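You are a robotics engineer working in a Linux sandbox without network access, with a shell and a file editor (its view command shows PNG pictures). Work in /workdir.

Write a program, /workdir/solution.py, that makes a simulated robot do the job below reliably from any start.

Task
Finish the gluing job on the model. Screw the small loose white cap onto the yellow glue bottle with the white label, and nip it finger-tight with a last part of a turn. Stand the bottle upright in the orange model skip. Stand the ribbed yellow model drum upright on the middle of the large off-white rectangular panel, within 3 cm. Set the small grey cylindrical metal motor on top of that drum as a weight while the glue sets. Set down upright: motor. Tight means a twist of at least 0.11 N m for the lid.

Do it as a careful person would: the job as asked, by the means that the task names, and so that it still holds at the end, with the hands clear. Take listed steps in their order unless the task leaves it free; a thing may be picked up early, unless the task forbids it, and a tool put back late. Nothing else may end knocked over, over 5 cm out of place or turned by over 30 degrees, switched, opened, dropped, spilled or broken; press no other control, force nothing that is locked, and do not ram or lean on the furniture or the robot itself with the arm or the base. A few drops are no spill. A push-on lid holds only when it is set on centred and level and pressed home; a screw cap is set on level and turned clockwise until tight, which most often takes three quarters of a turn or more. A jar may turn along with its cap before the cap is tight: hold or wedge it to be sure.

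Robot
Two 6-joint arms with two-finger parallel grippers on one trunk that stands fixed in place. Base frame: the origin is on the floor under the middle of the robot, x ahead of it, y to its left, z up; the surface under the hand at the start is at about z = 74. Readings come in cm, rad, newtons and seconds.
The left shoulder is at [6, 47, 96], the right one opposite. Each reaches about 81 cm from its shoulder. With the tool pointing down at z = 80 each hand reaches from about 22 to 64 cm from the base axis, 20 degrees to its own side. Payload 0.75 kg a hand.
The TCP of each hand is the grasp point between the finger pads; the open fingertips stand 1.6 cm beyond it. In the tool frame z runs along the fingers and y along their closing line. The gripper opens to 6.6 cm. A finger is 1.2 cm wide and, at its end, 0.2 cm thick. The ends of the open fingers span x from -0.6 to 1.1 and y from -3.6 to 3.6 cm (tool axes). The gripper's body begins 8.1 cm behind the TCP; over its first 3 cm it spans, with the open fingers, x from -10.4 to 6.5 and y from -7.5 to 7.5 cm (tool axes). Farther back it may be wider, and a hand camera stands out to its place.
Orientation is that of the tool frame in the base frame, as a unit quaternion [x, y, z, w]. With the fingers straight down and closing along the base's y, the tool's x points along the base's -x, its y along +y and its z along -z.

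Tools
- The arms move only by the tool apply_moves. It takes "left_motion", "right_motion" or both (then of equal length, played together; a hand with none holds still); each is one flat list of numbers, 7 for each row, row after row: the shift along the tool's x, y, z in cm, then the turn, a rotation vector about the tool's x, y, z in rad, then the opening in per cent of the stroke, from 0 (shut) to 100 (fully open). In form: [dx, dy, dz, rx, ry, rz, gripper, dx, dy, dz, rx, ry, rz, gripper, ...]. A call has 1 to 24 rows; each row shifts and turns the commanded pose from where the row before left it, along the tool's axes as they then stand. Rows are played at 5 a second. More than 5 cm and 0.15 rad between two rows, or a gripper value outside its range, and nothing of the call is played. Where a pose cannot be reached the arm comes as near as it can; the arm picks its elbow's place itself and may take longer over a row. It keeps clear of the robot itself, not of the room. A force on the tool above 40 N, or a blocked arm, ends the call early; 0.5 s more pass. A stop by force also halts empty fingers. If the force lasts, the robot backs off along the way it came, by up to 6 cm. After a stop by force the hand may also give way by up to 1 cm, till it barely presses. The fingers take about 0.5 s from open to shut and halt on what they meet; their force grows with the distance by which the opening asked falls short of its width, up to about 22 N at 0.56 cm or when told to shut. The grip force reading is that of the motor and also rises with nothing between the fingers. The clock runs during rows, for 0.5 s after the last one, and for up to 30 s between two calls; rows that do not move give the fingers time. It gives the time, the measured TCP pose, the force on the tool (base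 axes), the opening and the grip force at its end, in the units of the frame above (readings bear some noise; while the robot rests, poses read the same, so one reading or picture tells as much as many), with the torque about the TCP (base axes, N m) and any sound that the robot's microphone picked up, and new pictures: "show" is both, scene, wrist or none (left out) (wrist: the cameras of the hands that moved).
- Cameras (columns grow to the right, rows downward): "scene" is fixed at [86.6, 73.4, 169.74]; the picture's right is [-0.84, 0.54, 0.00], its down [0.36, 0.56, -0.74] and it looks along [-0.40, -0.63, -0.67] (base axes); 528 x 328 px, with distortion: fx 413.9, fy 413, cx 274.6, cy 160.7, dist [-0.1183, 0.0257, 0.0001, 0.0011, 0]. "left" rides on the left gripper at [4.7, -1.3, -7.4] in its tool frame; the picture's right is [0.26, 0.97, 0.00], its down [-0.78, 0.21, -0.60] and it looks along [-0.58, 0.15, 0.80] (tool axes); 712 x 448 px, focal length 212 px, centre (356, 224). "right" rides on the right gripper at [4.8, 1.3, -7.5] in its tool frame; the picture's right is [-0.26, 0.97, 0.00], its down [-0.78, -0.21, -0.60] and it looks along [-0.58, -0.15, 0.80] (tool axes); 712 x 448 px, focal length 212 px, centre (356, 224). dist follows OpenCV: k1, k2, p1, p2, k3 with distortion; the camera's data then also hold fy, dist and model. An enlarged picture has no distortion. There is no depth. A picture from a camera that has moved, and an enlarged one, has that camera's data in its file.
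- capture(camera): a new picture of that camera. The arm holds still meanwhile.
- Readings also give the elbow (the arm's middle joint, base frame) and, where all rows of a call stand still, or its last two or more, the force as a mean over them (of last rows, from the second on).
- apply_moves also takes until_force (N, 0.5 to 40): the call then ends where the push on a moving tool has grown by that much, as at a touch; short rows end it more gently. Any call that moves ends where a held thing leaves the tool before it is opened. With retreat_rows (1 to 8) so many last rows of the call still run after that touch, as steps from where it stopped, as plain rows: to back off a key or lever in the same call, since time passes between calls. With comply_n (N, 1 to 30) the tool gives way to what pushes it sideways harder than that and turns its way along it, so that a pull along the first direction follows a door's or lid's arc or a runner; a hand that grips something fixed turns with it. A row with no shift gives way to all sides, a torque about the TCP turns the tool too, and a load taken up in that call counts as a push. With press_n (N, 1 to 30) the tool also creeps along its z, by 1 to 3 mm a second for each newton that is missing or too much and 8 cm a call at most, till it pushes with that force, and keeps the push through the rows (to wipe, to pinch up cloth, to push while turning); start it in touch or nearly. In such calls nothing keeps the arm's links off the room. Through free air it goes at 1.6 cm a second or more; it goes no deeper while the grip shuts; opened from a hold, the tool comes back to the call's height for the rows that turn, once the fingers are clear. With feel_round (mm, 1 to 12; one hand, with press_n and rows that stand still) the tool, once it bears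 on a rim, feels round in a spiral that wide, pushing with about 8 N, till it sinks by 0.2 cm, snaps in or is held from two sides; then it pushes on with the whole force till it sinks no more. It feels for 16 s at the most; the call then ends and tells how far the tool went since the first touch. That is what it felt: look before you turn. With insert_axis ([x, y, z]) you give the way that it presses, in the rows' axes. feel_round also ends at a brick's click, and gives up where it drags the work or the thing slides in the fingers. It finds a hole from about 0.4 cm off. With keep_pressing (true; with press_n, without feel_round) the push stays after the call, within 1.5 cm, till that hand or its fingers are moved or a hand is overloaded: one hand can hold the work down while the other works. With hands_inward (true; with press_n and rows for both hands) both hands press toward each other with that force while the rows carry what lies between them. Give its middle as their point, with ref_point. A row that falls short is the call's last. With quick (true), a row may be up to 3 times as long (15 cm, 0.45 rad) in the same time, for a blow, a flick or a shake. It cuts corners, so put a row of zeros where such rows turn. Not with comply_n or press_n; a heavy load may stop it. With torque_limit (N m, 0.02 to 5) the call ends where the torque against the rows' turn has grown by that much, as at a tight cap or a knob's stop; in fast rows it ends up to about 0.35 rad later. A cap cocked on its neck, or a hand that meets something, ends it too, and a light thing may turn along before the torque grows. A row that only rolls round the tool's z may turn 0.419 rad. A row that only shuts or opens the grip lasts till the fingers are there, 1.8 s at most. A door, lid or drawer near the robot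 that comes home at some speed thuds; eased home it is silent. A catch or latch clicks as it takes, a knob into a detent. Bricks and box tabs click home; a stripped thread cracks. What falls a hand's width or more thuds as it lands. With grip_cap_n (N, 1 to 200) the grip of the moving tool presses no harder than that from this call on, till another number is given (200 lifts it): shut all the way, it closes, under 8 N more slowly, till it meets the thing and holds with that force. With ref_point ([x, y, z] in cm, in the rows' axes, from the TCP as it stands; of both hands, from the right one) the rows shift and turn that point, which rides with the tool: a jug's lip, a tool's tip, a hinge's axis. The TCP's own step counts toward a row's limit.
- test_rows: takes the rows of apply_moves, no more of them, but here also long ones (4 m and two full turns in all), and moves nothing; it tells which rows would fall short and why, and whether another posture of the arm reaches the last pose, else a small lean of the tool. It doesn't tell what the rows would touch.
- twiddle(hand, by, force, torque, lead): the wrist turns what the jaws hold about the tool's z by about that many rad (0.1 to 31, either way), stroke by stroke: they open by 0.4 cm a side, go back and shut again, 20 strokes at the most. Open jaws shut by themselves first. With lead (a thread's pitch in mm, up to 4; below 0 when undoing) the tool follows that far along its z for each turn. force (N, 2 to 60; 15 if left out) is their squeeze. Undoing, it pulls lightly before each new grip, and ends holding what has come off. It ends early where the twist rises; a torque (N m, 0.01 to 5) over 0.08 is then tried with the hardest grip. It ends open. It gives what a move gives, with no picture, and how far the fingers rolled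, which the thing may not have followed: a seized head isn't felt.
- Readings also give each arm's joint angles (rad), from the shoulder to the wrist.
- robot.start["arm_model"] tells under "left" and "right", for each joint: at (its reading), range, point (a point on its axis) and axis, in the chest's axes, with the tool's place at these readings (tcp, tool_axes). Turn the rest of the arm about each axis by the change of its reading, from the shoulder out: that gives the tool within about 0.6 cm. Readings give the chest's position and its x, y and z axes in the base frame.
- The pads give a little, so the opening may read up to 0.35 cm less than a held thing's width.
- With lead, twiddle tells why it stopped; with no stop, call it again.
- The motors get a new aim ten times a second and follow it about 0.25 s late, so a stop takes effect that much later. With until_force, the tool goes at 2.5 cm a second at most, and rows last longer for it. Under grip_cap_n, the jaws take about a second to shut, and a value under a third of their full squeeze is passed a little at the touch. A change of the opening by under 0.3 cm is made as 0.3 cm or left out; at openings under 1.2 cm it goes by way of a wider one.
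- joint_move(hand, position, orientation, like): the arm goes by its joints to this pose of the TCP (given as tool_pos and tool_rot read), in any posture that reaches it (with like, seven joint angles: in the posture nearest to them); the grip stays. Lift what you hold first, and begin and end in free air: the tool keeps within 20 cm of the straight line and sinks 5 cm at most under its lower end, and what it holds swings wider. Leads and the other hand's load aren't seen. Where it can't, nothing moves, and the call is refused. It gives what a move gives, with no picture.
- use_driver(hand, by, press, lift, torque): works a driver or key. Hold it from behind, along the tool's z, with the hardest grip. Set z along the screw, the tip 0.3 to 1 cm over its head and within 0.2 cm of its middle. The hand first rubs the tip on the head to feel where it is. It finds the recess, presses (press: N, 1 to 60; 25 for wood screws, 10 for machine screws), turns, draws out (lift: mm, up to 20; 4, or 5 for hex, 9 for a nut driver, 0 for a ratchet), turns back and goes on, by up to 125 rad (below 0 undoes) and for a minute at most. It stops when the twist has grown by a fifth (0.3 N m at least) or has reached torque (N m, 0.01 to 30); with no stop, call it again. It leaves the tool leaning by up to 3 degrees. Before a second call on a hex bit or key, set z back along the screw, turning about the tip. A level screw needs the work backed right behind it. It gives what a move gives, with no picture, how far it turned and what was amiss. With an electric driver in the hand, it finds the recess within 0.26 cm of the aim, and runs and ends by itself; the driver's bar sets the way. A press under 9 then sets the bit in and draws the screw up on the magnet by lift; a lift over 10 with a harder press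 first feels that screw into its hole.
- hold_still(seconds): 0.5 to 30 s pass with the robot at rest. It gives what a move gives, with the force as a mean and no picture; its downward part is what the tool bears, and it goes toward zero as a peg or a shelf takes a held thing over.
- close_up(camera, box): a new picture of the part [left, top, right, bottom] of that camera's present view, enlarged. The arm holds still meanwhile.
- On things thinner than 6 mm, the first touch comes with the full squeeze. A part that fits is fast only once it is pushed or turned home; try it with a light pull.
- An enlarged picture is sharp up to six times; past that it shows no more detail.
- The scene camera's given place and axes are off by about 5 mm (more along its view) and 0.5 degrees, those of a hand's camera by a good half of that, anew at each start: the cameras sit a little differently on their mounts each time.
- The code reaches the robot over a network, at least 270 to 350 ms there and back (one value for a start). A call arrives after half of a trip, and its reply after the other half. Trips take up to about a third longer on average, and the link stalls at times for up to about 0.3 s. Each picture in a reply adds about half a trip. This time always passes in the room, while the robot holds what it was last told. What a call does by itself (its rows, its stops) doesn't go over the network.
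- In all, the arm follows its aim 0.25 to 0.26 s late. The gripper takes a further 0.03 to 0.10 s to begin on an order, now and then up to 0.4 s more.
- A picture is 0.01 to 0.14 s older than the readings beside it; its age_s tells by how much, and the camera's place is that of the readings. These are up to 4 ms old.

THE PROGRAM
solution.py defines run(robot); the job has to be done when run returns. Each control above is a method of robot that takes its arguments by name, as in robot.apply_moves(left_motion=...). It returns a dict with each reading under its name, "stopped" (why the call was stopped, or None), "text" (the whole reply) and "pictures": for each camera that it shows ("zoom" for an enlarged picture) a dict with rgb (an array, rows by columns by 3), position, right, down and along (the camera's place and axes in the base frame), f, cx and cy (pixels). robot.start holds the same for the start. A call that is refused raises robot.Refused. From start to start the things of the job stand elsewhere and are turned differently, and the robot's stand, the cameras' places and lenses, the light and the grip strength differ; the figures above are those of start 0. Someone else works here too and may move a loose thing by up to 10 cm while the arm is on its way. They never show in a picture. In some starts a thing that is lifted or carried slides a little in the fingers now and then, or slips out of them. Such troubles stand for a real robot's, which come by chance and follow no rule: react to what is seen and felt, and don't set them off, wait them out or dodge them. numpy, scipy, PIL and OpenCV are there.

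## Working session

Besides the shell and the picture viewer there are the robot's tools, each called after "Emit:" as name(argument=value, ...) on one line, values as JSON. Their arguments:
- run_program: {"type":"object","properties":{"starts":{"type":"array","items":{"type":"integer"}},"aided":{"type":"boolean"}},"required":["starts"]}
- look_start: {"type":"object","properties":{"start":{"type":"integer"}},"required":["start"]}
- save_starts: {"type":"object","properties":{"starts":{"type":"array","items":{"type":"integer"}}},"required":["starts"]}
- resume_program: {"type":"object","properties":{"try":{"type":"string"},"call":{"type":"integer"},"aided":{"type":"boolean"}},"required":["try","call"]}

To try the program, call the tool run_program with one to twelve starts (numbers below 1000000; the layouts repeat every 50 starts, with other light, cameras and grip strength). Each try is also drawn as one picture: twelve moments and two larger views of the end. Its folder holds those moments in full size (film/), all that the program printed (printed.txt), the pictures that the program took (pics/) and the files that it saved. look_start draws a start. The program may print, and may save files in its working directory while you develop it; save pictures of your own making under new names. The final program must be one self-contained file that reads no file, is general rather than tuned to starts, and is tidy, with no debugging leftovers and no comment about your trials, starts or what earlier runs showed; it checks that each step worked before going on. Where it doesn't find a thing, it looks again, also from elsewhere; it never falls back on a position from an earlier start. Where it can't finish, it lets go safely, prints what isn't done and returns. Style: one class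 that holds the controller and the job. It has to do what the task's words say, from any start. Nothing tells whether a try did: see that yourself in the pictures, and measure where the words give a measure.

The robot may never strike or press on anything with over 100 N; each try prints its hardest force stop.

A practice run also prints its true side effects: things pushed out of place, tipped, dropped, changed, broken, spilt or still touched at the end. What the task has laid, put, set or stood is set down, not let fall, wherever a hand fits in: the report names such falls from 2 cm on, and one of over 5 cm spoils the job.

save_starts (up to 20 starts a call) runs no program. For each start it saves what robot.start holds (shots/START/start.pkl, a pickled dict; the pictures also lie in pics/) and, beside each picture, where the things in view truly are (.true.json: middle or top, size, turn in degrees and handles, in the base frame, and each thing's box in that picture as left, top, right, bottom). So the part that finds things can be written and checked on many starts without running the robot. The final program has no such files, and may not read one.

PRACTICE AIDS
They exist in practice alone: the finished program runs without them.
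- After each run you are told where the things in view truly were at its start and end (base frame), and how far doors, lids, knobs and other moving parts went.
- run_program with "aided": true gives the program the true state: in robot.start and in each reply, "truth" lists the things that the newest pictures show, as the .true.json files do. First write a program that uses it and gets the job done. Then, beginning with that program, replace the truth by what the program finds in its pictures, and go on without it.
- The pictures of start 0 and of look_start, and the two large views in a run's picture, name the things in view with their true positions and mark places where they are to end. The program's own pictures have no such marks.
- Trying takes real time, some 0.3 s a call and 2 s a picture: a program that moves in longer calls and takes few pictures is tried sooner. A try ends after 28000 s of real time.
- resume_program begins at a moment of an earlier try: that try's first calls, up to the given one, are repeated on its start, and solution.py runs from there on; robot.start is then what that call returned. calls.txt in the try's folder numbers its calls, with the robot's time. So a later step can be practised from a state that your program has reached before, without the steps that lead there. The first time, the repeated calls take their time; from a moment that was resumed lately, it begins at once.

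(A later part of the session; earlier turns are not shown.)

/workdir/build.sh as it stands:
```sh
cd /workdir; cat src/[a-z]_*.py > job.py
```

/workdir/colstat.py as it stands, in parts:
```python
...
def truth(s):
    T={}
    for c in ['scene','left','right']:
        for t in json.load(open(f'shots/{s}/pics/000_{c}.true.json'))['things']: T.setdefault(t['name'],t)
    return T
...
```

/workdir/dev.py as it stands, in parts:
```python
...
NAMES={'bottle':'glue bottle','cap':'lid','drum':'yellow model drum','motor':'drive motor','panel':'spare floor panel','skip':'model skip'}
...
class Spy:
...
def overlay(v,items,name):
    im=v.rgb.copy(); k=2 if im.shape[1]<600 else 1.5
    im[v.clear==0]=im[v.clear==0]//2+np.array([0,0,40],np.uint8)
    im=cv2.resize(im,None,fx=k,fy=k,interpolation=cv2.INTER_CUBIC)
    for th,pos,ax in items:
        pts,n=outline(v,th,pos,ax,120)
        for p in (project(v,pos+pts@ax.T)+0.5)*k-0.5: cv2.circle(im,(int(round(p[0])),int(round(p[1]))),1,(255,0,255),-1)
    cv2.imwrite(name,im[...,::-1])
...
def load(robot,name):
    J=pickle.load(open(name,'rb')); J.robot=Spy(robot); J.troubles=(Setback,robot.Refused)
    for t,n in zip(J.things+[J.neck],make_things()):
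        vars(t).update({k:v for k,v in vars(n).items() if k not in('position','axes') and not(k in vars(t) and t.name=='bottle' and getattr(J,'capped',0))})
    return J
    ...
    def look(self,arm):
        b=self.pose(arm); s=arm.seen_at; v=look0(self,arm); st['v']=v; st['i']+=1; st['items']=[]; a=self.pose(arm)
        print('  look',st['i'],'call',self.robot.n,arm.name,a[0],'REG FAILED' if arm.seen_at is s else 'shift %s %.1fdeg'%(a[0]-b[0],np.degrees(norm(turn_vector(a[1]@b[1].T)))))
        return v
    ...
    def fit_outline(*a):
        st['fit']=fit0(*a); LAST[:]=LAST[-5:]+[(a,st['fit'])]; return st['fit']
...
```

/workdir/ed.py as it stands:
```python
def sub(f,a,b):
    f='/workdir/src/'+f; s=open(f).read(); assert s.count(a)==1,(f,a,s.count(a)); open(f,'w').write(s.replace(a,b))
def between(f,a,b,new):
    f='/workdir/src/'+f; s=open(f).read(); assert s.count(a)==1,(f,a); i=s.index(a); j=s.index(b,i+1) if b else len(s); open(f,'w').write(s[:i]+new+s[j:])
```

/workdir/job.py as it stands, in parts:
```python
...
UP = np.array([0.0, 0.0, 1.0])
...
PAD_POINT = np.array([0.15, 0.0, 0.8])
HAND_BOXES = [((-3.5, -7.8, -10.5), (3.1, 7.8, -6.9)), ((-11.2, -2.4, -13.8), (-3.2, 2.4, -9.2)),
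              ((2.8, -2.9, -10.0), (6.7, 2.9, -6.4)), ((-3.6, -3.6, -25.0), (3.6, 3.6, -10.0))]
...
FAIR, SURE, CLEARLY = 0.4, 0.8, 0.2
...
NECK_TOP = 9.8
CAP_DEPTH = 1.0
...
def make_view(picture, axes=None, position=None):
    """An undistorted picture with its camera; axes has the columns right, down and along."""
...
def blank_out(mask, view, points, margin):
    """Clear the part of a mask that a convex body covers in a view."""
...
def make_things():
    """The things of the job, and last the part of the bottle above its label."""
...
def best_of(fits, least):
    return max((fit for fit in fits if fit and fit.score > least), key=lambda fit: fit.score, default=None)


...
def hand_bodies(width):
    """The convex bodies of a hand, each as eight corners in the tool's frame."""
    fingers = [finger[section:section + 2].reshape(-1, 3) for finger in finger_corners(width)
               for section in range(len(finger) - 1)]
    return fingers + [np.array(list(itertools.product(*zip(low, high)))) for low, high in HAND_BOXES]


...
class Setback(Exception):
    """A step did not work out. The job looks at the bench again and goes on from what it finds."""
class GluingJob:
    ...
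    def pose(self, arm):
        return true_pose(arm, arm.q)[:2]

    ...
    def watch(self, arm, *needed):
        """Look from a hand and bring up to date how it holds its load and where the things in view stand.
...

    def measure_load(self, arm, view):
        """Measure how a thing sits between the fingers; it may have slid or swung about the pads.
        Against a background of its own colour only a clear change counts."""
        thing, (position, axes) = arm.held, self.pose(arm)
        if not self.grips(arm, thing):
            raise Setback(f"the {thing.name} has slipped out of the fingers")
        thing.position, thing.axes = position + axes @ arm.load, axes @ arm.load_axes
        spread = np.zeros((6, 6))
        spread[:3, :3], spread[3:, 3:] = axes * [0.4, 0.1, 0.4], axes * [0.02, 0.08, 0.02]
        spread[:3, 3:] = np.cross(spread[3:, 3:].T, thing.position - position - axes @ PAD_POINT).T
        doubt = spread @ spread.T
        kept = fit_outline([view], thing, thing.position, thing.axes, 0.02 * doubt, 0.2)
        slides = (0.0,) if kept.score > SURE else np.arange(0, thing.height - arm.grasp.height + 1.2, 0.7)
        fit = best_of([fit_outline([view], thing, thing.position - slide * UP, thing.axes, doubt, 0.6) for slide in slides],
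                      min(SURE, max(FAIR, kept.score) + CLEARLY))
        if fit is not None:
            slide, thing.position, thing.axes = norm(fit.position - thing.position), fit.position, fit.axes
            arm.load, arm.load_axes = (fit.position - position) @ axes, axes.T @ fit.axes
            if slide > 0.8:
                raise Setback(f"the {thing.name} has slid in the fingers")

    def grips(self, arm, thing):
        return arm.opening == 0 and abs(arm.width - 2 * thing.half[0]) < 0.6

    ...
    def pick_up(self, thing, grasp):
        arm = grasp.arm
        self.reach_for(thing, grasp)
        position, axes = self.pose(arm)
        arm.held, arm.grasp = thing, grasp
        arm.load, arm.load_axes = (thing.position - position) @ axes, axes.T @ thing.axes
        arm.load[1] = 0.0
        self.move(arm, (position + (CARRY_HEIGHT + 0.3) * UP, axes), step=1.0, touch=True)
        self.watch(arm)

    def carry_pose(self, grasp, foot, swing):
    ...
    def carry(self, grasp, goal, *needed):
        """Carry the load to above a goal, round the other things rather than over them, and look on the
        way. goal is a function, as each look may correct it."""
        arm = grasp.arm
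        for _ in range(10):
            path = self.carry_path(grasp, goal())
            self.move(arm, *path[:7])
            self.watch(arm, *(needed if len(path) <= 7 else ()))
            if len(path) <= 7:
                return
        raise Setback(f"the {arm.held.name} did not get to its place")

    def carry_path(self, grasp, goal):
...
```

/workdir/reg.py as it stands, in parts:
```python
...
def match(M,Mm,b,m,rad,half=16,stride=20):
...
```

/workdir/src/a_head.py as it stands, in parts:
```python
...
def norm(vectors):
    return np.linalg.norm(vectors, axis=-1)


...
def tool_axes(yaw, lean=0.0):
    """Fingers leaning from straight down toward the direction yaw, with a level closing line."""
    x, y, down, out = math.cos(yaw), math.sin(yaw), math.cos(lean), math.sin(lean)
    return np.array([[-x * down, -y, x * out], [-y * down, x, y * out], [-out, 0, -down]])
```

```bash
cd /workdir && cat loads.py | head -30; cat > loadset.py <<'EOF'
"""rebuild load measurements from aided logs -> data/loads.pkl"""
import glob,re,pickle,json,sys,numpy as np
from dev import *
num=lambda s: np.array([float(x) for x in re.findall(r'-?\d+\.?\d*',s)])
out=[]
for d in sorted(glob.glob('runs/04[1-9]_*')+glob.glob('runs/05[2-39]_*')+glob.glob('runs/06*')):
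    try: L=open(d+'/log.txt').read().split('\n'); J=pickle.load(open(sorted(glob.glob(d+'/J*.pkl'))[0],'rb'))
    except Exception as e: continue
    caps=[int(l.split()[0]) for l in open(d+'/calls.txt') if l.split()[-1]=='capture']
    pics=[f for f in sorted(glob.glob(d+'/pics/*.png')) if 'zoom' not in f and not f.split('/')[-1].startswith('000')]
    if len(caps)!=len(pics): print('skip',d,len(caps),len(pics)); continue
    pic=dict(zip(caps,pics)); lean=0; capped=False; last=None; truth={}; lying=False
    for i,l in enumerate(L):
        if l.startswith('== tighten'): capped=True
        if l.startswith('== stand_up'): lying=True
        if l.startswith(('== deliver','== cap_bottle')): lying=False
        if l.startswith('== hold_bottle'): lean=0
        m=re.match(r'   (\w+) [lr] l(-?\d+) c',l)
        if m: lean=math.radians(int(m[2]))
        m=re.match(r'      truth \d+ (.+?) \[.*> (\[.*\]) tilt (\d+)',l)
        if m: truth[m[1]]=(num(m[2]),int(m[3]))
        m=re.match(r'  look \d+ call (\d+) (\w+) (\[.*?\])',l)
        if m: look=(int(m[1]),m[2],num(m[3]),i)
        m=re.match(r'    load (\w+) (\[.*?\]) d (\[.*?\]) tilt (\[.*?\]) z (\S+) true (\[.*?\]) (\d+) score (\S+) w (\S+)',l)
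        rec=None
        if m:
            rec=dict(name=m[1],load=num(m[2])-num(m[3]),foot=num(m[6])[0],tilt=int(m[7]),w=float(m[9]),slid=False); last=dict(rec,load=num(m[2]))
        m=re.match(r'!! \w+ @(\d+): the (\w+) has slid',l)
        if m and last and last['name']==m[2] and NAMES[m[2]] in truth:
            c,t=truth[NAMES[m[2]]]; h={'bottle':4.9,'drum':3.15,'motor':2.8,'cap':.8}[m[2]]
            rec=dict(last,foot=c[2]-h,tilt=t,slid=True); last=None
        if rec and not lying and look[0] in pic:
            arm=J.left if look[1]=='left' else J.right
            out.append(dict(rec,run=d,call=look[0],pic=pic[look[0]],tcp=look[2],lean=lean,capped=capped,camera=arm.camera,camera_axes=arm.camera_axes))
pickle.dump(out,open('data/loads.pkl','wb')); print(len(out),collections.Counter((r['name'],r['slid']) for r in out))
EOF
python loadset.py
```

```text
import re,sys,numpy as np
for f in sys.argv[1:]:
    for l in open(f+'/log.txt'):
        m=re.match(r'\s+load (\w+) \[(.*?)\] d \[(.*?)\] tilt \[(.*?)\] z (\S+) true \[(\S+), \S+\] (\d+) score (\S+) w (\S+)',l)
        if m:
            d=np.array(m[3].split(),float); t=np.array(m[4].split(),float)
            if np.abs(d).max()>0.3 or int(m[7])>=3 or abs(float(m[5])-float(m[6]))>0.35 or not float(m[8])>0.6: print(f[-7:],m[1],'d',d,'tilt',t,'true',m[7],'dz %.2f'%(float(m[5])-float(m[6])),'score',m[8],'w',m[9])
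1916 Counter({('cap', False): 607, ('bottle', False): 539, ('drum', False): 464, ('motor', False): 298, ('bottle', True): 6, ('motor', True): 1, ('drum', True): 1})
```

```bash
cd /workdir && cat > loadeval.py <<'EOF'
import sys,json,pickle
from dev import *
from PIL import Image
from multiprocessing import Pool
D=pickle.load(open('data/loads.pkl','rb'))
def setup(r):
    T={t.name:t for t in make_things()}; th=T[r['name']]
    if r['name']=='bottle' and r['capped']:
        th.parts[1]=T['cap'].parts[0]+(NECK_TOP-CAP_DEPTH-0.3)*UP; th.height=th.parts[1][:,2].max()
    axes=tool_axes(0,r['lean']); pos=r['tcp']
    p=json.load(open(r['pic'][:-3]+'json')); p['rgb']=np.array(Image.open(r['pic']).convert('RGB'))
    v=make_view(p,axes@r['camera_axes'],pos+axes@r['camera'])
    for b in hand_bodies(r['w'])[:-len(HAND_BOXES)]: blank_out(v.clear,v,pos+b@axes.T,v.f*0.012)
    th.position,th.axes=pos+axes@r['load'],np.eye(3)
    return v,th,pos,axes
def doubt_of(th,pos,axes,sh,ro):
    spread=np.zeros((6,6)); spread[:3,:3],spread[3:,3:]=axes*sh,axes*ro
    spread[:3,3:]=np.cross(spread[3:,3:].T,th.position-pos-axes@PAD_POINT).T
    return spread@spread.T
def old(v,th,pos,axes):
    doubt=doubt_of(th,pos,axes,[0.4,0.1,0.4],[0.02,0.08,0.02])
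    kept=fit_outline([v],th,th.position,th.axes,0.02*doubt,0.2)
    slides=(0.0,) if kept.score>SURE else np.arange(0,th.height-th.grip_height+1.2,0.7)
    fits=[fit_outline([v],th,th.position-s*UP,th.axes,doubt,0.6) for s in slides]
    return kept,fits
def one(r):
    v,th,pos,axes=setup(r); kept,fits=globals()[sys.argv[1]](v,th,pos,axes)
    return th.position,kept,fits
if __name__=='__main__':
    cv2.setNumThreads(1)
    with Pool(2) as P: R=P.map(one,D,20)
    pickle.dump(R,open('data/loads_%s.pkl'%sys.argv[1],'wb'))
EOF
cat > loadrep.py <<'EOF'
import sys,pickle
from dev import *
D=pickle.load(open('data/loads.pkl','rb')); R=pickle.load(open('data/loads_%s.pkl'%sys.argv[1],'rb'))
K=collections.defaultdict(list); E=collections.defaultdict(list)
for i,(r,(p,kept,fits)) in enumerate(zip(D,R)):
    f=best_of(fits,min(SURE,max(FAIR,kept.score)+CLEARLY)); q=p if f is None else f.position
    b=best_of(fits,0)
    e=q[2]-r['foot']-0.1; K[r['name']].append(kept.score); E[r['name']].append(e)
    if abs(e)>0.6 or norm(q-p)>0.6 or r['slid'] or not kept.score>0.35 or r['tilt']>3:
        print(i,r['run'][5:],r['call'],r['name'],'slid' if r['slid'] else '','kept %.2f'%kept.score,'best %.2f'%(b.score if b else -1),'taken' if f else '-','move %.1f'%norm(q-p),'prior err %.1f'%(p[2]-r['foot']-.1),'err %.1f'%e,'tilt %d'%r['tilt'],np.degrees(np.cross(UP,b.axes[:,2]))[:2].round() if b else '')
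for n in K: print(n,'kept pct',np.nanpercentile(K[n],[1,5,25,50]),'err',np.percentile(E[n],[1,10,50,90,99]))
EOF
time OMP_NUM_THREADS=1 OPENBLAS_NUM_THREADS=1 python loadeval.py old; python loadrep.py old
```

```text
13 043_start1 336 drum  kept 0.97 best 0.97 taken move 0.2 prior err -0.1 err 0.1 tilt 180 [ 0. -0.]
14 043_start1 338 drum  kept 0.92 best 0.93 taken move 0.0 prior err 0.0 err 0.0 tilt 180 [-0. -0.]
15 043_start1 340 drum  kept 1.00 best 0.98 taken move 0.0 prior err 0.0 err -0.0 tilt 180 [ 0. -1.]
16 043_start1 342 drum  kept 0.95 best 0.95 taken move 0.0 prior err -0.0 err -0.0 tilt 179 [-0. -0.]
19 043_start1 402 motor  kept 0.39 best 0.96 taken move 0.6 prior err 0.5 err -0.2 tilt 1 [0. 2.]
121 046_start5 378 drum  kept 0.62 best 0.98 taken move 0.2 prior err -0.0 err 0.2 tilt 179 [0. 0.]
122 046_start5 380 drum  kept 0.98 best 0.98 taken move 0.0 prior err 0.2 err 0.2 tilt 179 [ 0. -0.]
123 046_start5 382 drum  kept 0.98 best 0.98 taken move 0.0 prior err 0.2 err 0.2 tilt 180 [ 0. -0.]
124 046_start5 384 drum  kept 0.98 best 0.98 taken move 0.0 prior err 0.2 err 0.2 tilt 180 [ 0. -0.]
125 046_start5 403 drum  kept 0.99 best 1.00 taken move 0.2 prior err -0.0 err 0.1 tilt 180 [0. 0.]
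126 046_start5 405 drum  kept 0.99 best 0.97 taken move 0.0 prior err 0.1 err 0.1 tilt 179 [ 0. -0.]
127 046_start5 407 drum  kept 0.96 best 0.96 taken move 0.0 prior err 0.2 err 0.2 tilt 179 [-0. -0.]
128 046_start5 409 drum  kept 0.95 best 0.96 taken move 0.0 prior err 0.3 err 0.2 tilt 180 [-0. -0.]
129 046_start5 411 drum  kept 0.95 best 0.92 taken move 0.0 prior err 0.2 err 0.2 tilt 179 [-0. -0.]
222 047_start62 34 bottle slid kept 0.46 best 0.99 taken move 0.9 prior err 1.2 err 0.2 tilt 2 [-2. -3.]
229 047_start62 123 cap  kept 0.03 best 0.96 taken move 0.4 prior err -0.4 err -0.0 tilt 1 [-0.  0.]
269 047_start63 165 bottle slid kept 0.32 best 0.75 taken move 1.3 prior err 1.5 err 0.3 tilt 3 [1. 1.]
285 047_start63 280 motor slid kept 0.27 best 0.97 taken move 1.8 prior err 2.1 err 0.6 tilt 1 [-0. -4.]
333 047_start65 178 bottle  kept 0.31 best 0.46 - move 0.0 prior err -0.1 err -0.1 tilt 0 [-0. -2.]
466 048_start70 72 cap  kept 0.05 best 0.98 taken move 0.5 prior err -0.5 err -0.1 tilt 1 [-0.  0.]
692 048_start77 68 cap  kept 0.35 best 0.37 - move 0.0 prior err -0.1 err -0.1 tilt 1 [ 0. -0.]
695 048_start77 125 cap  kept 0.00 best 0.23 - move 0.0 prior err 0.1 err 0.1 tilt 1 [-0. -0.]
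778 049_start80 33 bottle slid kept 0.26 best 0.97 taken move 1.3 prior err 1.3 err 0.1 tilt 0 [-0. -2.]
794 049_start80 202 bottle slid kept 0.23 best 0.98 taken move 1.4 prior err 1.4 err -0.0 tilt 4 [ 2. -1.]
974 049_start86 242 drum  kept 0.37 best 0.97 taken move 0.7 prior err 0.6 err -0.1 tilt 0 [-0.  2.]
1188 052_start104 195 motor  kept 0.70 best 0.89 taken move 0.2 prior err -0.1 err -0.1 tilt 4 [-0.  1.]
1215 052_start105 270 motor  kept 0.33 best 0.77 taken move 0.2 prior err 0.2 err -0.0 tilt 1 [ 0. -1.]
1266 052_start107 214 motor  kept 0.57 best 0.89 taken move 0.3 prior err 0.3 err 0.0 tilt 5 [0. 1.]
1267 052_start107 216 motor  kept 0.89 best 0.84 taken move 0.1 prior err 0.3 err 0.2 tilt 4 [ 0. -1.]
1289 052_start108 171 bottle  kept 0.34 best 0.37 - move 0.0 prior err -0.0 err -0.0 tilt 1 [0. 0.]
1495 053_start115 189 drum slid kept 0.93 best 0.76 - move 0.0 prior err 0.0 err 0.0 tilt 1 [-0.  2.]
1628 053_start119 217 bottle  kept 0.31 best 0.35 - move 0.0 prior err 0.0 err 0.0 tilt 0 [0. 2.]
1644 059_start130 59 cap  kept 0.08 best 0.47 - move 0.0 prior err 0.2 err 0.2 tilt 1 [ 0. -0.]
1645 059_start130 61 cap  kept 0.23 best 0.96 taken move 0.4 prior err 0.1 err -0.2 tilt 0 [ 0. -1.]
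1672 059_start131 74 cap  kept 0.01 best 0.00 - move 0.0 prior err -0.2 err -0.2 tilt 0 [0. 0.]
1759 059_start134 101 cap  kept 0.14 best 0.36 - move 0.0 prior err 0.1 err 0.1 tilt 1 [-0.  1.]
1830 059_start137 139 bottle  kept 0.15 best 0.35 - move 0.0 prior err 2.2 err 2.2 tilt 7 [ 0. -8.]
1831 059_start137 141 bottle  kept 0.18 best 0.35 - move 0.0 prior err 2.2 err 2.2 tilt 7 [ 0. -8.]
1832 059_start137 143 bottle  kept 0.31 best 0.42 - move 0.0 prior err 2.3 err 2.3 tilt 8 [ 1. -3.]
1833 059_start137 150 bottle slid kept 0.49 best 0.90 taken move 1.4 prior err 1.4 err 0.0 tilt 2 [0. 1.]
1838 059_start137 194 bottle slid kept 0.54 best 0.69 - move 0.0 prior err -0.2 err -0.2 tilt 1 [-0. -4.]
cap kept pct [0.23 0.77 0.92 0.95] err [-0.25 -0.15 -0.05  0.08  0.26]
bottle kept pct [0.31 0.5  0.75 0.88] err [-0.19 -0.1   0.01  0.14  0.32]
drum kept pct [0.59 0.84 0.96 0.98] err [-0.23 -0.12  0.01  0.15  0.27]
motor kept pct [0.47 0.66 0.77 0.86] err [-0.27 -0.15 -0.04  0.1   0.25]
real	2m3.648s
user	3m32.816s
sys	0m25.463s
```

```bash
cd /workdir && cat > lt.py <<'EOF'
from loadeval import *
for i in (1830,1831,1832,1838,1495):
    r=D[i]; v,th,pos,axes=setup(r); print(i,r['run'],r['call'],'true drop %.2f'%(th.position[2]-r['foot']-.1),r['tilt'])
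    for sh,ro in (([0.4,0.1,0.4],[0.02,0.08,0.02]),([0.4,0.1,0.4],[0.08,0.08,0.02]),([0.5,0.15,0.5],[0.12,0.12,0.02])):
        doubt=doubt_of(th,pos,axes,sh,ro)
        for reach in (0.6,1.0):
            F=[fit_outline([v],th,th.position-s*UP,th.axes,doubt,reach) for s in np.arange(0,3.6,0.7)]
            b=best_of(F,0); print('  ',ro,reach,[round(float(f.score),2) for f in F],b.position-th.position,np.degrees(np.cross(UP,b.axes[:,2]))[:2].round())
    overlay(v,[(th,b.position,b.axes)],'v/l%d.png'%i)
ims=[cv2.imread('v/l%d.png'%i)[50:550,280:780] for i in (1830,1832,1838)]
cv2.imwrite('v/m.png',np.hstack(ims))
EOF
python lt.py
```

```text
1830 runs/059_start137 139 true drop 2.25 7
   [0.02, 0.08, 0.02] 0.6 [0.23, 0.28, 0.24, 0.17, 0.24, 0.26] [ 0.03  0.02 -0.97] [-0. -1.]
   [0.02, 0.08, 0.02] 1.0 [0.24, 0.24, 0.25, 0.18, 0.24, 0.26] [ 0.58  0.02 -3.5 ] [ 0. -4.]
   [0.08, 0.08, 0.02] 0.6 [0.74, 0.74, 0.73, 0.71, 0.73, 0.42] [-0.15  0.71 -0.93] [ 7. -1.]
   [0.08, 0.08, 0.02] 1.0 [0.72, 0.74, 0.73, 0.68, 0.73, 0.44] [-0.14  0.72 -1.13] [7. 1.]
   [0.12, 0.12, 0.02] 0.6 [0.75, 0.73, 0.73, 0.72, 0.73, 0.47] [-0.15  0.74 -1.08] [7. 0.]
   [0.12, 0.12, 0.02] 1.0 [0.74, 0.74, 0.73, 0.72, 0.74, 0.46] [-0.15  0.74 -1.08] [7. 0.]
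1831 runs/059_start137 141 true drop 2.25 7
   [0.02, 0.08, 0.02] 0.6 [0.17, 0.31, 0.33, 0.32, 0.24, 0.27] [ 0.25  0.02 -1.78] [ 0. -3.]
   [0.02, 0.08, 0.02] 1.0 [0.2, 0.28, 0.34, 0.31, 0.2, 0.25] [ 0.25  0.02 -1.78] [ 0. -3.]
   [0.08, 0.08, 0.02] 0.6 [0.27, 0.86, 0.85, 0.84, 0.79, 0.44] [ 0.02  0.73 -1.57] [ 7. -3.]
   [0.08, 0.08, 0.02] 1.0 [0.51, 0.88, 0.84, 0.84, 0.78, 0.45] [ 0.01  0.73 -1.57] [ 7. -3.]
   [0.12, 0.12, 0.02] 0.6 [0.45, 0.89, 0.85, 0.82, 0.82, 0.46] [ 0.06  0.75 -1.76] [ 7. -2.]
   [0.12, 0.12, 0.02] 1.0 [0.73, 0.89, 0.85, 0.82, 0.82, 0.49] [ 0.05  0.75 -1.75] [ 7. -2.]
1832 runs/059_start137 143 true drop 2.30 8
   [0.02, 0.08, 0.02] 0.6 [0.33, 0.34, 0.42, 0.42, 0.41, 0.4] [ 0.31  0.01 -1.85] [ 1. -3.]
   [0.02, 0.08, 0.02] 1.0 [0.3, 0.39, 0.41, 0.42, 0.41, 0.41] [ 0.31  0.01 -1.84] [ 1. -3.]
   [0.08, 0.08, 0.02] 0.6 [0.48, 0.6, 0.56, 0.56, 0.52, 0.47] [ 0.08  0.51 -0.9 ] [ 5. -3.]
   [0.08, 0.08, 0.02] 1.0 [0.57, 0.36, 0.6, 0.57, 0.51, 0.41] [ 0.25  0.42 -1.63] [ 5. -3.]
   [0.12, 0.12, 0.02] 0.6 [0.44, 0.59, 0.63, 0.55, 0.58, 0.44] [ 0.26  0.49 -1.63] [ 5. -3.]
   [0.12, 0.12, 0.02] 1.0 [0.51, 0.53, 0.64, 0.55, 0.58, 0.55] [ 0.26  0.56 -1.61] [ 5. -3.]
1838 runs/059_start137 194 true drop -0.24 1
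   [0.02, 0.08, 0.02] 0.6 [0.67, 0.69, 0.33, 0.26, 0.13, 0.14] [ 0.91 -0.06 -0.11] [-0. -4.]
   [0.02, 0.08, 0.02] 1.0 [0.69, 0.64, 0.38, 0.25, 0.15, 0.14] [ 0.77 -0.03 -0.06] [-0. -4.]
   [0.08, 0.08, 0.02] 0.6 [0.72, 0.72, 0.35, 0.17, 0.14, 0.15] [ 0.94 -0.12 -0.09] [-1. -5.]
   [0.08, 0.08, 0.02] 1.0 [0.7, 0.7, 0.38, 0.31, 0.15, 0.14] [ 0.94 -0.11 -0.09] [-1. -5.]
   [0.12, 0.12, 0.02] 0.6 [0.69, 0.73, 0.5, 0.26, 0.26, 0.18] [ 0.97 -0.15 -0.07] [-1. -5.]
   [0.12, 0.12, 0.02] 1.0 [0.71, 0.74, 0.52, 0.35, 0.53, 0.38] [ 0.97 -0.15 -0.07] [-1. -5.]
1495 runs/053_start115 189 true drop 0.04 1
   [0.02, 0.08, 0.02] 0.6 [0.76, 0.96, 0.93, 0.45, 0.47, 0.38] [ 0.08  0.01 -0.12] [-0.  1.]
   [0.02, 0.08, 0.02] 1.0 [0.77, 0.96, 0.93, 0.44, 0.42, 0.45] [ 0.08  0.01 -0.12] [-0.  1.]
   [0.08, 0.08, 0.02] 0.6 [0.76, 0.96, 0.94, 0.44, 0.47, 0.37] [ 0.08  0.01 -0.12] [-0.  1.]
   [0.08, 0.08, 0.02] 1.0 [0.76, 0.96, 0.94, 0.43, 0.47, 0.41] [ 0.08  0.01 -0.12] [-0.  1.]
   [0.12, 0.12, 0.02] 0.6 [0.76, 0.95, 0.92, 0.45, 0.47, 0.43] [ 0.07  0.   -0.12] [-0.  1.]
   [0.12, 0.12, 0.02] 1.0 [0.77, 0.79, 0.92, 0.43, 0.41, 0.35] [ 0.18  0.01 -0.32] [-0.  1.]
```

View /workdir/v/m.png

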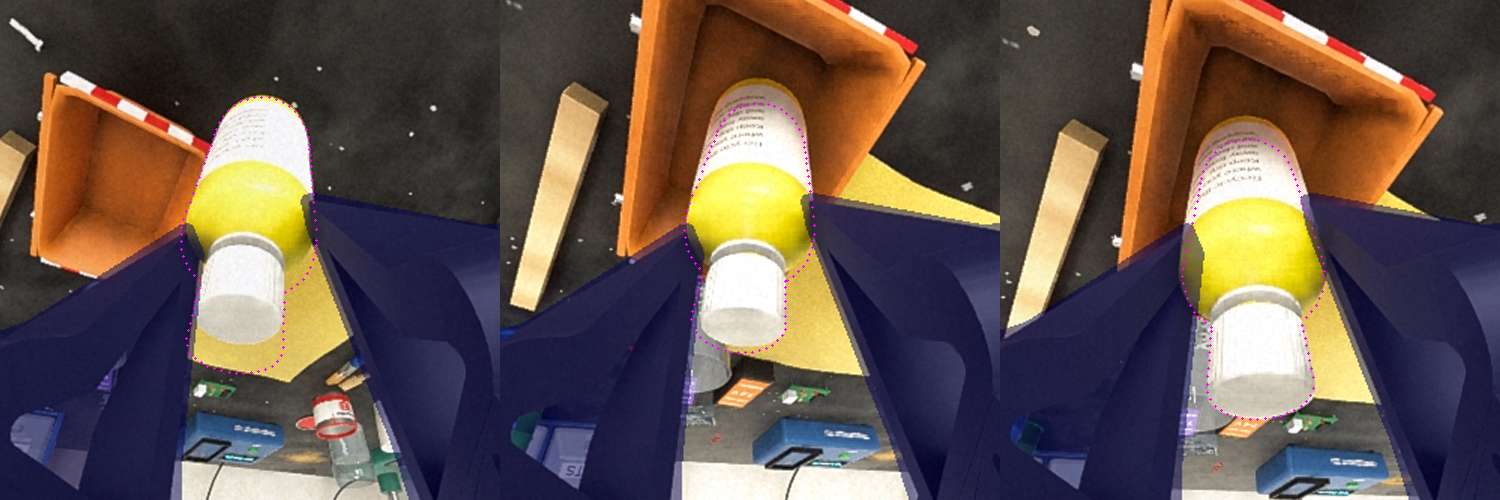

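```bash
cd /workdir && python - <<'EOF'
s=open('loadeval.py').read()
s=s.replace("def one(r):","""def wide(v,th,pos,axes):
    doubt=doubt_of(th,pos,axes,[0.4,0.1,0.4],[0.02,0.08,0.02])
    kept=fit_outline([v],th,th.position,th.axes,0.02*doubt,0.2)
    slides=(0.0,) if kept.score>SURE else np.arange(0,th.height-th.grip_height+1.2,0.7)
    loose=doubt_of(th,pos,axes,[0.4,0.1,0.4],[0.1,0.08,0.02])
    fits=[fit_outline([v],th,th.position-s*UP,th.axes,loose if s else doubt,0.6) for s in slides]
    return kept,fits
def one(r):""")
open('loadeval.py','w').write(s)
EOF
OMP_NUM_THREADS=1 OPENBLAS_NUM_THREADS=1 python loadeval.py wide; python loadrep.py wide | grep -v "tilt 1[78]"
```

```text
19 043_start1 402 motor  kept 0.39 best 0.96 taken move 0.6 prior err 0.5 err -0.2 tilt 1 [0. 2.]
222 047_start62 34 bottle slid kept 0.46 best 0.99 taken move 0.9 prior err 1.2 err 0.2 tilt 2 [-2. -3.]
229 047_start62 123 cap  kept 0.03 best 0.96 taken move 0.4 prior err -0.4 err -0.0 tilt 1 [-0.  0.]
269 047_start63 165 bottle slid kept 0.32 best 0.82 taken move 1.3 prior err 1.5 err 0.4 tilt 3 [3. 1.]
285 047_start63 280 motor slid kept 0.27 best 0.97 taken move 1.8 prior err 2.1 err 0.6 tilt 1 [-1. -4.]
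333 047_start65 178 bottle  kept 0.31 best 0.42 - move 0.0 prior err -0.1 err -0.1 tilt 0 [-0. -1.]
466 048_start70 72 cap  kept 0.05 best 0.98 taken move 0.5 prior err -0.5 err -0.1 tilt 1 [-0.  0.]
692 048_start77 68 cap  kept 0.35 best 0.37 - move 0.0 prior err -0.1 err -0.1 tilt 1 [ 0. -0.]
695 048_start77 125 cap  kept 0.00 best 0.25 - move 0.0 prior err 0.1 err 0.1 tilt 1 [2. 1.]
778 049_start80 33 bottle slid kept 0.26 best 0.97 taken move 1.6 prior err 1.3 err -0.2 tilt 0 [-0. -0.]
794 049_start80 202 bottle slid kept 0.23 best 0.98 taken move 1.5 prior err 1.4 err -0.1 tilt 4 [3. 1.]
974 049_start86 242 drum  kept 0.37 best 0.97 taken move 0.6 prior err 0.6 err -0.0 tilt 0 [-0. -0.]
1188 052_start104 195 motor  kept 0.70 best 0.89 taken move 0.2 prior err -0.1 err -0.1 tilt 4 [-0.  1.]
1215 052_start105 270 motor  kept 0.33 best 0.77 taken move 0.2 prior err 0.2 err -0.0 tilt 1 [ 0. -1.]
1266 052_start107 214 motor  kept 0.57 best 0.91 taken move 0.3 prior err 0.3 err 0.0 tilt 5 [-0.  1.]
1267 052_start107 216 motor  kept 0.89 best 0.84 taken move 0.1 prior err 0.3 err 0.2 tilt 4 [ 0. -1.]
1289 052_start108 171 bottle  kept 0.34 best 0.37 - move 0.0 prior err -0.0 err -0.0 tilt 1 [0. 0.]
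1495 053_start115 189 drum slid kept 0.93 best 0.76 - move 0.0 prior err 0.0 err 0.0 tilt 1 [-0.  2.]
1628 053_start119 217 bottle  kept 0.31 best 0.34 - move 0.0 prior err 0.0 err 0.0 tilt 0 [0. 2.]
1644 059_start130 59 cap  kept 0.08 best 0.50 - move 0.0 prior err 0.2 err 0.2 tilt 1 [ 0. -0.]
1645 059_start130 61 cap  kept 0.23 best 0.96 taken move 0.3 prior err 0.1 err -0.1 tilt 0 [0. 1.]
1672 059_start131 74 cap  kept 0.01 best 0.00 - move 0.0 prior err -0.2 err -0.2 tilt 0 [0. 0.]
1759 059_start134 101 cap  kept 0.14 best 0.36 - move 0.0 prior err 0.1 err 0.1 tilt 1 [-0.  1.]
1830 059_start137 139 bottle  kept 0.15 best 0.75 taken move 2.2 prior err 2.2 err 0.1 tilt 7 [7. 1.]
1831 059_start137 141 bottle  kept 0.18 best 0.86 taken move 2.0 prior err 2.2 err 0.4 tilt 7 [ 7. -1.]
1832 059_start137 143 bottle  kept 0.31 best 0.62 taken move 1.1 prior err 2.3 err 1.3 tilt 8 [ 5. -2.]
1833 059_start137 150 bottle slid kept 0.49 best 0.89 taken move 1.4 prior err 1.4 err 0.0 tilt 2 [0. 1.]
1838 059_start137 194 bottle slid kept 0.54 best 0.72 - move 0.0 prior err -0.2 err -0.2 tilt 1 [-1. -5.]
cap kept pct [0.23 0.77 0.92 0.95] err [-0.25 -0.15 -0.06  0.08  0.26]
bottle kept pct [0.31 0.5  0.75 0.88] err [-0.2  -0.11  0.01  0.15  0.3 ]
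drum kept pct [0.59 0.84 0.96 0.98] err [-0.23 -0.12  0.01  0.15  0.27]
motor kept pct [0.47 0.66 0.77 0.86] err [-0.27 -0.15 -0.04  0.1   0.25]
```

```bash
cd /workdir && for f in runs/0[3-5]*/log.txt; do grep -B4 -E "STOP.*left the tool|!! .*slipped out" $f | grep -E "truth [0-9]+ (glue|yellow|drive)|truth [0-9]+ lid" | grep -v "lid.*tilt" | tail -3 | sed "s#^#${f:5:12} #" ; done | cut -c1-140; ls runs/0[3-5]*/log.txt | wc -l; grep -l "left the tool" runs/0[3-5]*/log.txt | wc -l; grep -h "^!! " runs/04[7-9]*/log.txt runs/05*/log.txt | sed 's/@[0-9]*//; s/row [0-9]*/row/' | cut -c1-90 | sort | uniq -c | sort -rn
```

```text
030_start11/       truth 209 drive motor [44.3, -1.3, 78.0] > [43.2, 0.7, 76.8] tilt 0
032_start15/       truth 198 drive motor [46.2, 15.5, 76.8] > [48.7, 26.8, 80.9] tilt 39
032_start15/       truth 199 drive motor [48.7, 26.8, 80.9] > [51.9, 19.5, 76.2] tilt 101
032_start15/       truth 200 drive motor [51.9, 19.5, 76.2] > [52.6, 18.8, 75.9] tilt 90
043_start1/l       truth 363 drive motor [46.7, -7.0, 77.9] > [45.1, -2.2, 76.8] tilt 0
047_start62/       truth 277 drive motor [36.7, -7.1, 77.7] > [36.2, 3.3, 76.8] tilt 0
047_start63/       truth 282 drive motor [43.3, 15.0, 84.3] > [43.3, 11.4, 76.8] tilt 1
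049_start89/       truth 211 drive motor [27.7, -10.0, 77.8] > [32.2, 0.8, 77.9] tilt 1
049_start89/       truth 213 drive motor [32.3, 0.8, 77.9] > [34.9, 4.9, 76.8] tilt 0
049_start89/       truth 248 drive motor [34.8, 5.0, 78.3] > [34.2, 7.6, 76.8] tilt 0
052_start100       truth 216 drive motor [31.9, 3.3, 78.6] > [36.5, 7.0, 76.8] tilt 0
052_start105       truth 140 glue bottle [47.5, -13.3, 81.0] > [50.1, -15.6, 78.9] tilt 1
059_start136       truth 133 glue bottle [42.9, -11.4, 80.3] > [42.6, -15.2, 78.9] tilt 0
059_start136       truth 168 glue bottle [42.7, -15.1, 80.5] > [46.4, -22.7, 76.0] tilt 90
122
10
      9 !! make_room : there is no room to move the bottle
      6 !! carry : the bottle has slid in the fingers
      5 !! pick_up : the drum has been moved
      4 !! pick_up : the bottle is not where it was
      4 !! pick_up : the bottle has slid in the fingers
      4 !! carry : the right arm stopped: stopped in row (right hand): the held thing left the too
      4 !! carry : the left arm stopped: stopped in row (left hand): the held thing left the tool;
      3 !! pick_up : the motor has been moved
      3 !! pick_up : the drum is not where it was
      2 !! carry : the drum has slid in the fingers
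      1 !! set_down : the right arm stopped: stopped in row (right hand): the force on the tool pa
      1 !! set_down : the cap has been moved
      1 !! set_down : the bottle has slid in the fingers
      1 !! set_cap_on : the bottle is not where it was
      1 !! pick_up : the right arm stopped: out of reach
      1 !! pick_up : the motor has slid in the fingers
      1 !! hold_bottle : the cap has been moved
      1 !! carry : the panel has been moved
      1 !! carry : the motor has slipped out of the fingers
      1 !! carry : the motor has slid in the fingers
```

```bash
cd /workdir && python - <<'EOF'
from ed import *
between('h_job.py','    def measure_load(self, arm, view):','    def grips(self, arm, thing):','''    def watch_load(self, arm):
        """Look on the way; a load that has slid in the fingers is not carried on."""
        before = arm.load
        self.watch(arm)
        if norm(arm.load - before) > 0.8:
            raise Setback(f"the {arm.held.name} has slid in the fingers")

    def measure_load(self, arm, view):
        """Measure how a thing sits between the fingers: it may have swung about the pads, and if it has slid
        toward their tips, sideways too. Against a background of its own colour only a clear change counts."""
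        thing, (position, axes) = arm.held, self.pose(arm)
        if not self.grips(arm, thing):
            raise Setback(f"the {thing.name} has slipped out of the fingers")
        thing.position, thing.axes = position + axes @ arm.load, axes @ arm.load_axes

        def doubt(sideways):
            spread = np.zeros((6, 6))
            spread[:3, :3], spread[3:, 3:] = axes * [0.4, 0.1, 0.4], axes * [sideways, 0.08, 0.02]
            spread[:3, 3:] = np.cross(spread[3:, 3:].T, thing.position - position - axes @ PAD_POINT).T
            return spread @ spread.T
        kept = fit_outline([view], thing, thing.position, thing.axes, 0.02 * doubt(0.02), 0.2)
        slides = (0.0,) if kept.score > SURE else np.arange(0, thing.height - arm.grasp.height + 1.2, 0.7)
        fits = [fit_outline([view], thing, thing.position - slide * UP, thing.axes, doubt(0.1 if slide else 0.02), 0.6)
                for slide in slides]
        fit = best_of(fits, min(SURE, max(FAIR, kept.score) + CLEARLY))
        if fit is not None:
            thing.position, thing.axes = fit.position, fit.axes
            arm.load, arm.load_axes = (fit.position - position) @ axes, axes.T @ fit.axes

''')
sub('h_job.py','''step=1.0, touch=True)
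        self.watch(arm)
''','''step=1.0, touch=True)
        self.watch_load(arm)
''')
sub('h_job.py','''            self.watch(arm, *(needed if len(path) <= 7 else ()))
            if len(path) <= 7:
                return
''','''            if len(path) <= 7:
                return self.watch(arm, *needed)
            self.watch_load(arm)
''')
EOF
cat ed.py; sh build.sh; grep -n "watch" job.py; grep -n "def headroom" -B22 -A8 job.py; sed -n '/^def best_grasp/,/^# ---/p' job.py
```

```text
def sub(f,a,b):
    f='/workdir/src/'+f; s=open(f).read(); assert s.count(a)==1,(f,a,s.count(a)); open(f,'w').write(s.replace(a,b))
def between(f,a,b,new):
    f='/workdir/src/'+f; s=open(f).read(); assert s.count(a)==1,(f,a); i=s.index(a); j=s.index(b,i+1) if b else len(s); open(f,'w').write(s[:i]+new+s[j:])
1102:    def watch(self, arm, *needed):
1118:    def watch_load(self, arm):
1121:        self.watch(arm)
1168:        self.watch(arm, thing)
1172:        self.watch(arm, thing)
1183:        self.watch_load(arm)
1200:                return self.watch(arm, *needed)
1201:            self.watch_load(arm)
1245:        self.watch(arm, thing)
1381:        self.watch(arm, bottle)
1414:            self.watch(arm, self.bottle)
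1489:            self.watch(grasp.arm, bottle)
1553:            self.watch(arm)
1567:        self.watch(arm)
693-    """Points on a hand and on what it holds, in the tool's frame."""
694-    if arm.held is None:
695-        return hand_points(STROKE)
696-    return np.vstack([hand_points(2 * arm.held.half[0]), arm.load + np.vstack(arm.held.parts)[::3] @ arm.load_axes.T])
697-
698-
699-def cells_of(points):
700-    cells = np.rint((points[..., :2] - MAP_CORNER) / MAP_CELL).astype(int)
701-    return np.clip(cells[..., 0], 0, MAP_SHAPE[0] - 1), np.clip(cells[..., 1], 0, MAP_SHAPE[1] - 1)
702-
703-
704-def height_maps(bodies):
705-    """How high the convex bodies stand over each cell of the map, widened by each of the MARGINS."""
706-    maps = [np.full(MAP_SHAPE, BENCH_Z, np.float32) for _ in MARGINS]
707-    for corners in sorted(bodies, key=lambda corners: corners[:, 2].max()):
708-        hull = cv2.convexHull(np.rint((corners[:, 1::-1] - MAP_CORNER[::-1]) / MAP_CELL).astype(np.int32))
709-        for heights, margin in zip(maps, MARGINS):
710-            cv2.fillConvexPoly(heights, hull, float(corners[:, 2].max()))
711-            cv2.polylines(heights, [hull], True, float(corners[:, 2].max()), int(2 * margin / MAP_CELL))
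712-    return maps
713-
714-
715:def headroom(points, heights):
716-    """The least height of a set of points over a height map."""
717-    return (points[..., 2] - heights[cells_of(points)]).min(-1)
718-
719-
720-def bearing(arm, point):
721-    return math.atan2(*(point - arm.shoulder)[1::-1])
722-
723-
def best_grasp(arm, thing, lean, foot, ground, height=None):
    """The best way for an arm to hold an upright thing at this place with this lean; its cost may be infinite."""
    best = None
    for swing in SWINGS:
        if best is not None and best.cost <= 0.4 * abs(swing):
            break
        grasp = make_grasp(arm, thing, lean, swing, height or thing.grip_height, foot, ground)
        if best is None or grasp.cost < best.cost:
            best = grasp
    return best

# ---------------------------------------------------------------------------------------------
```

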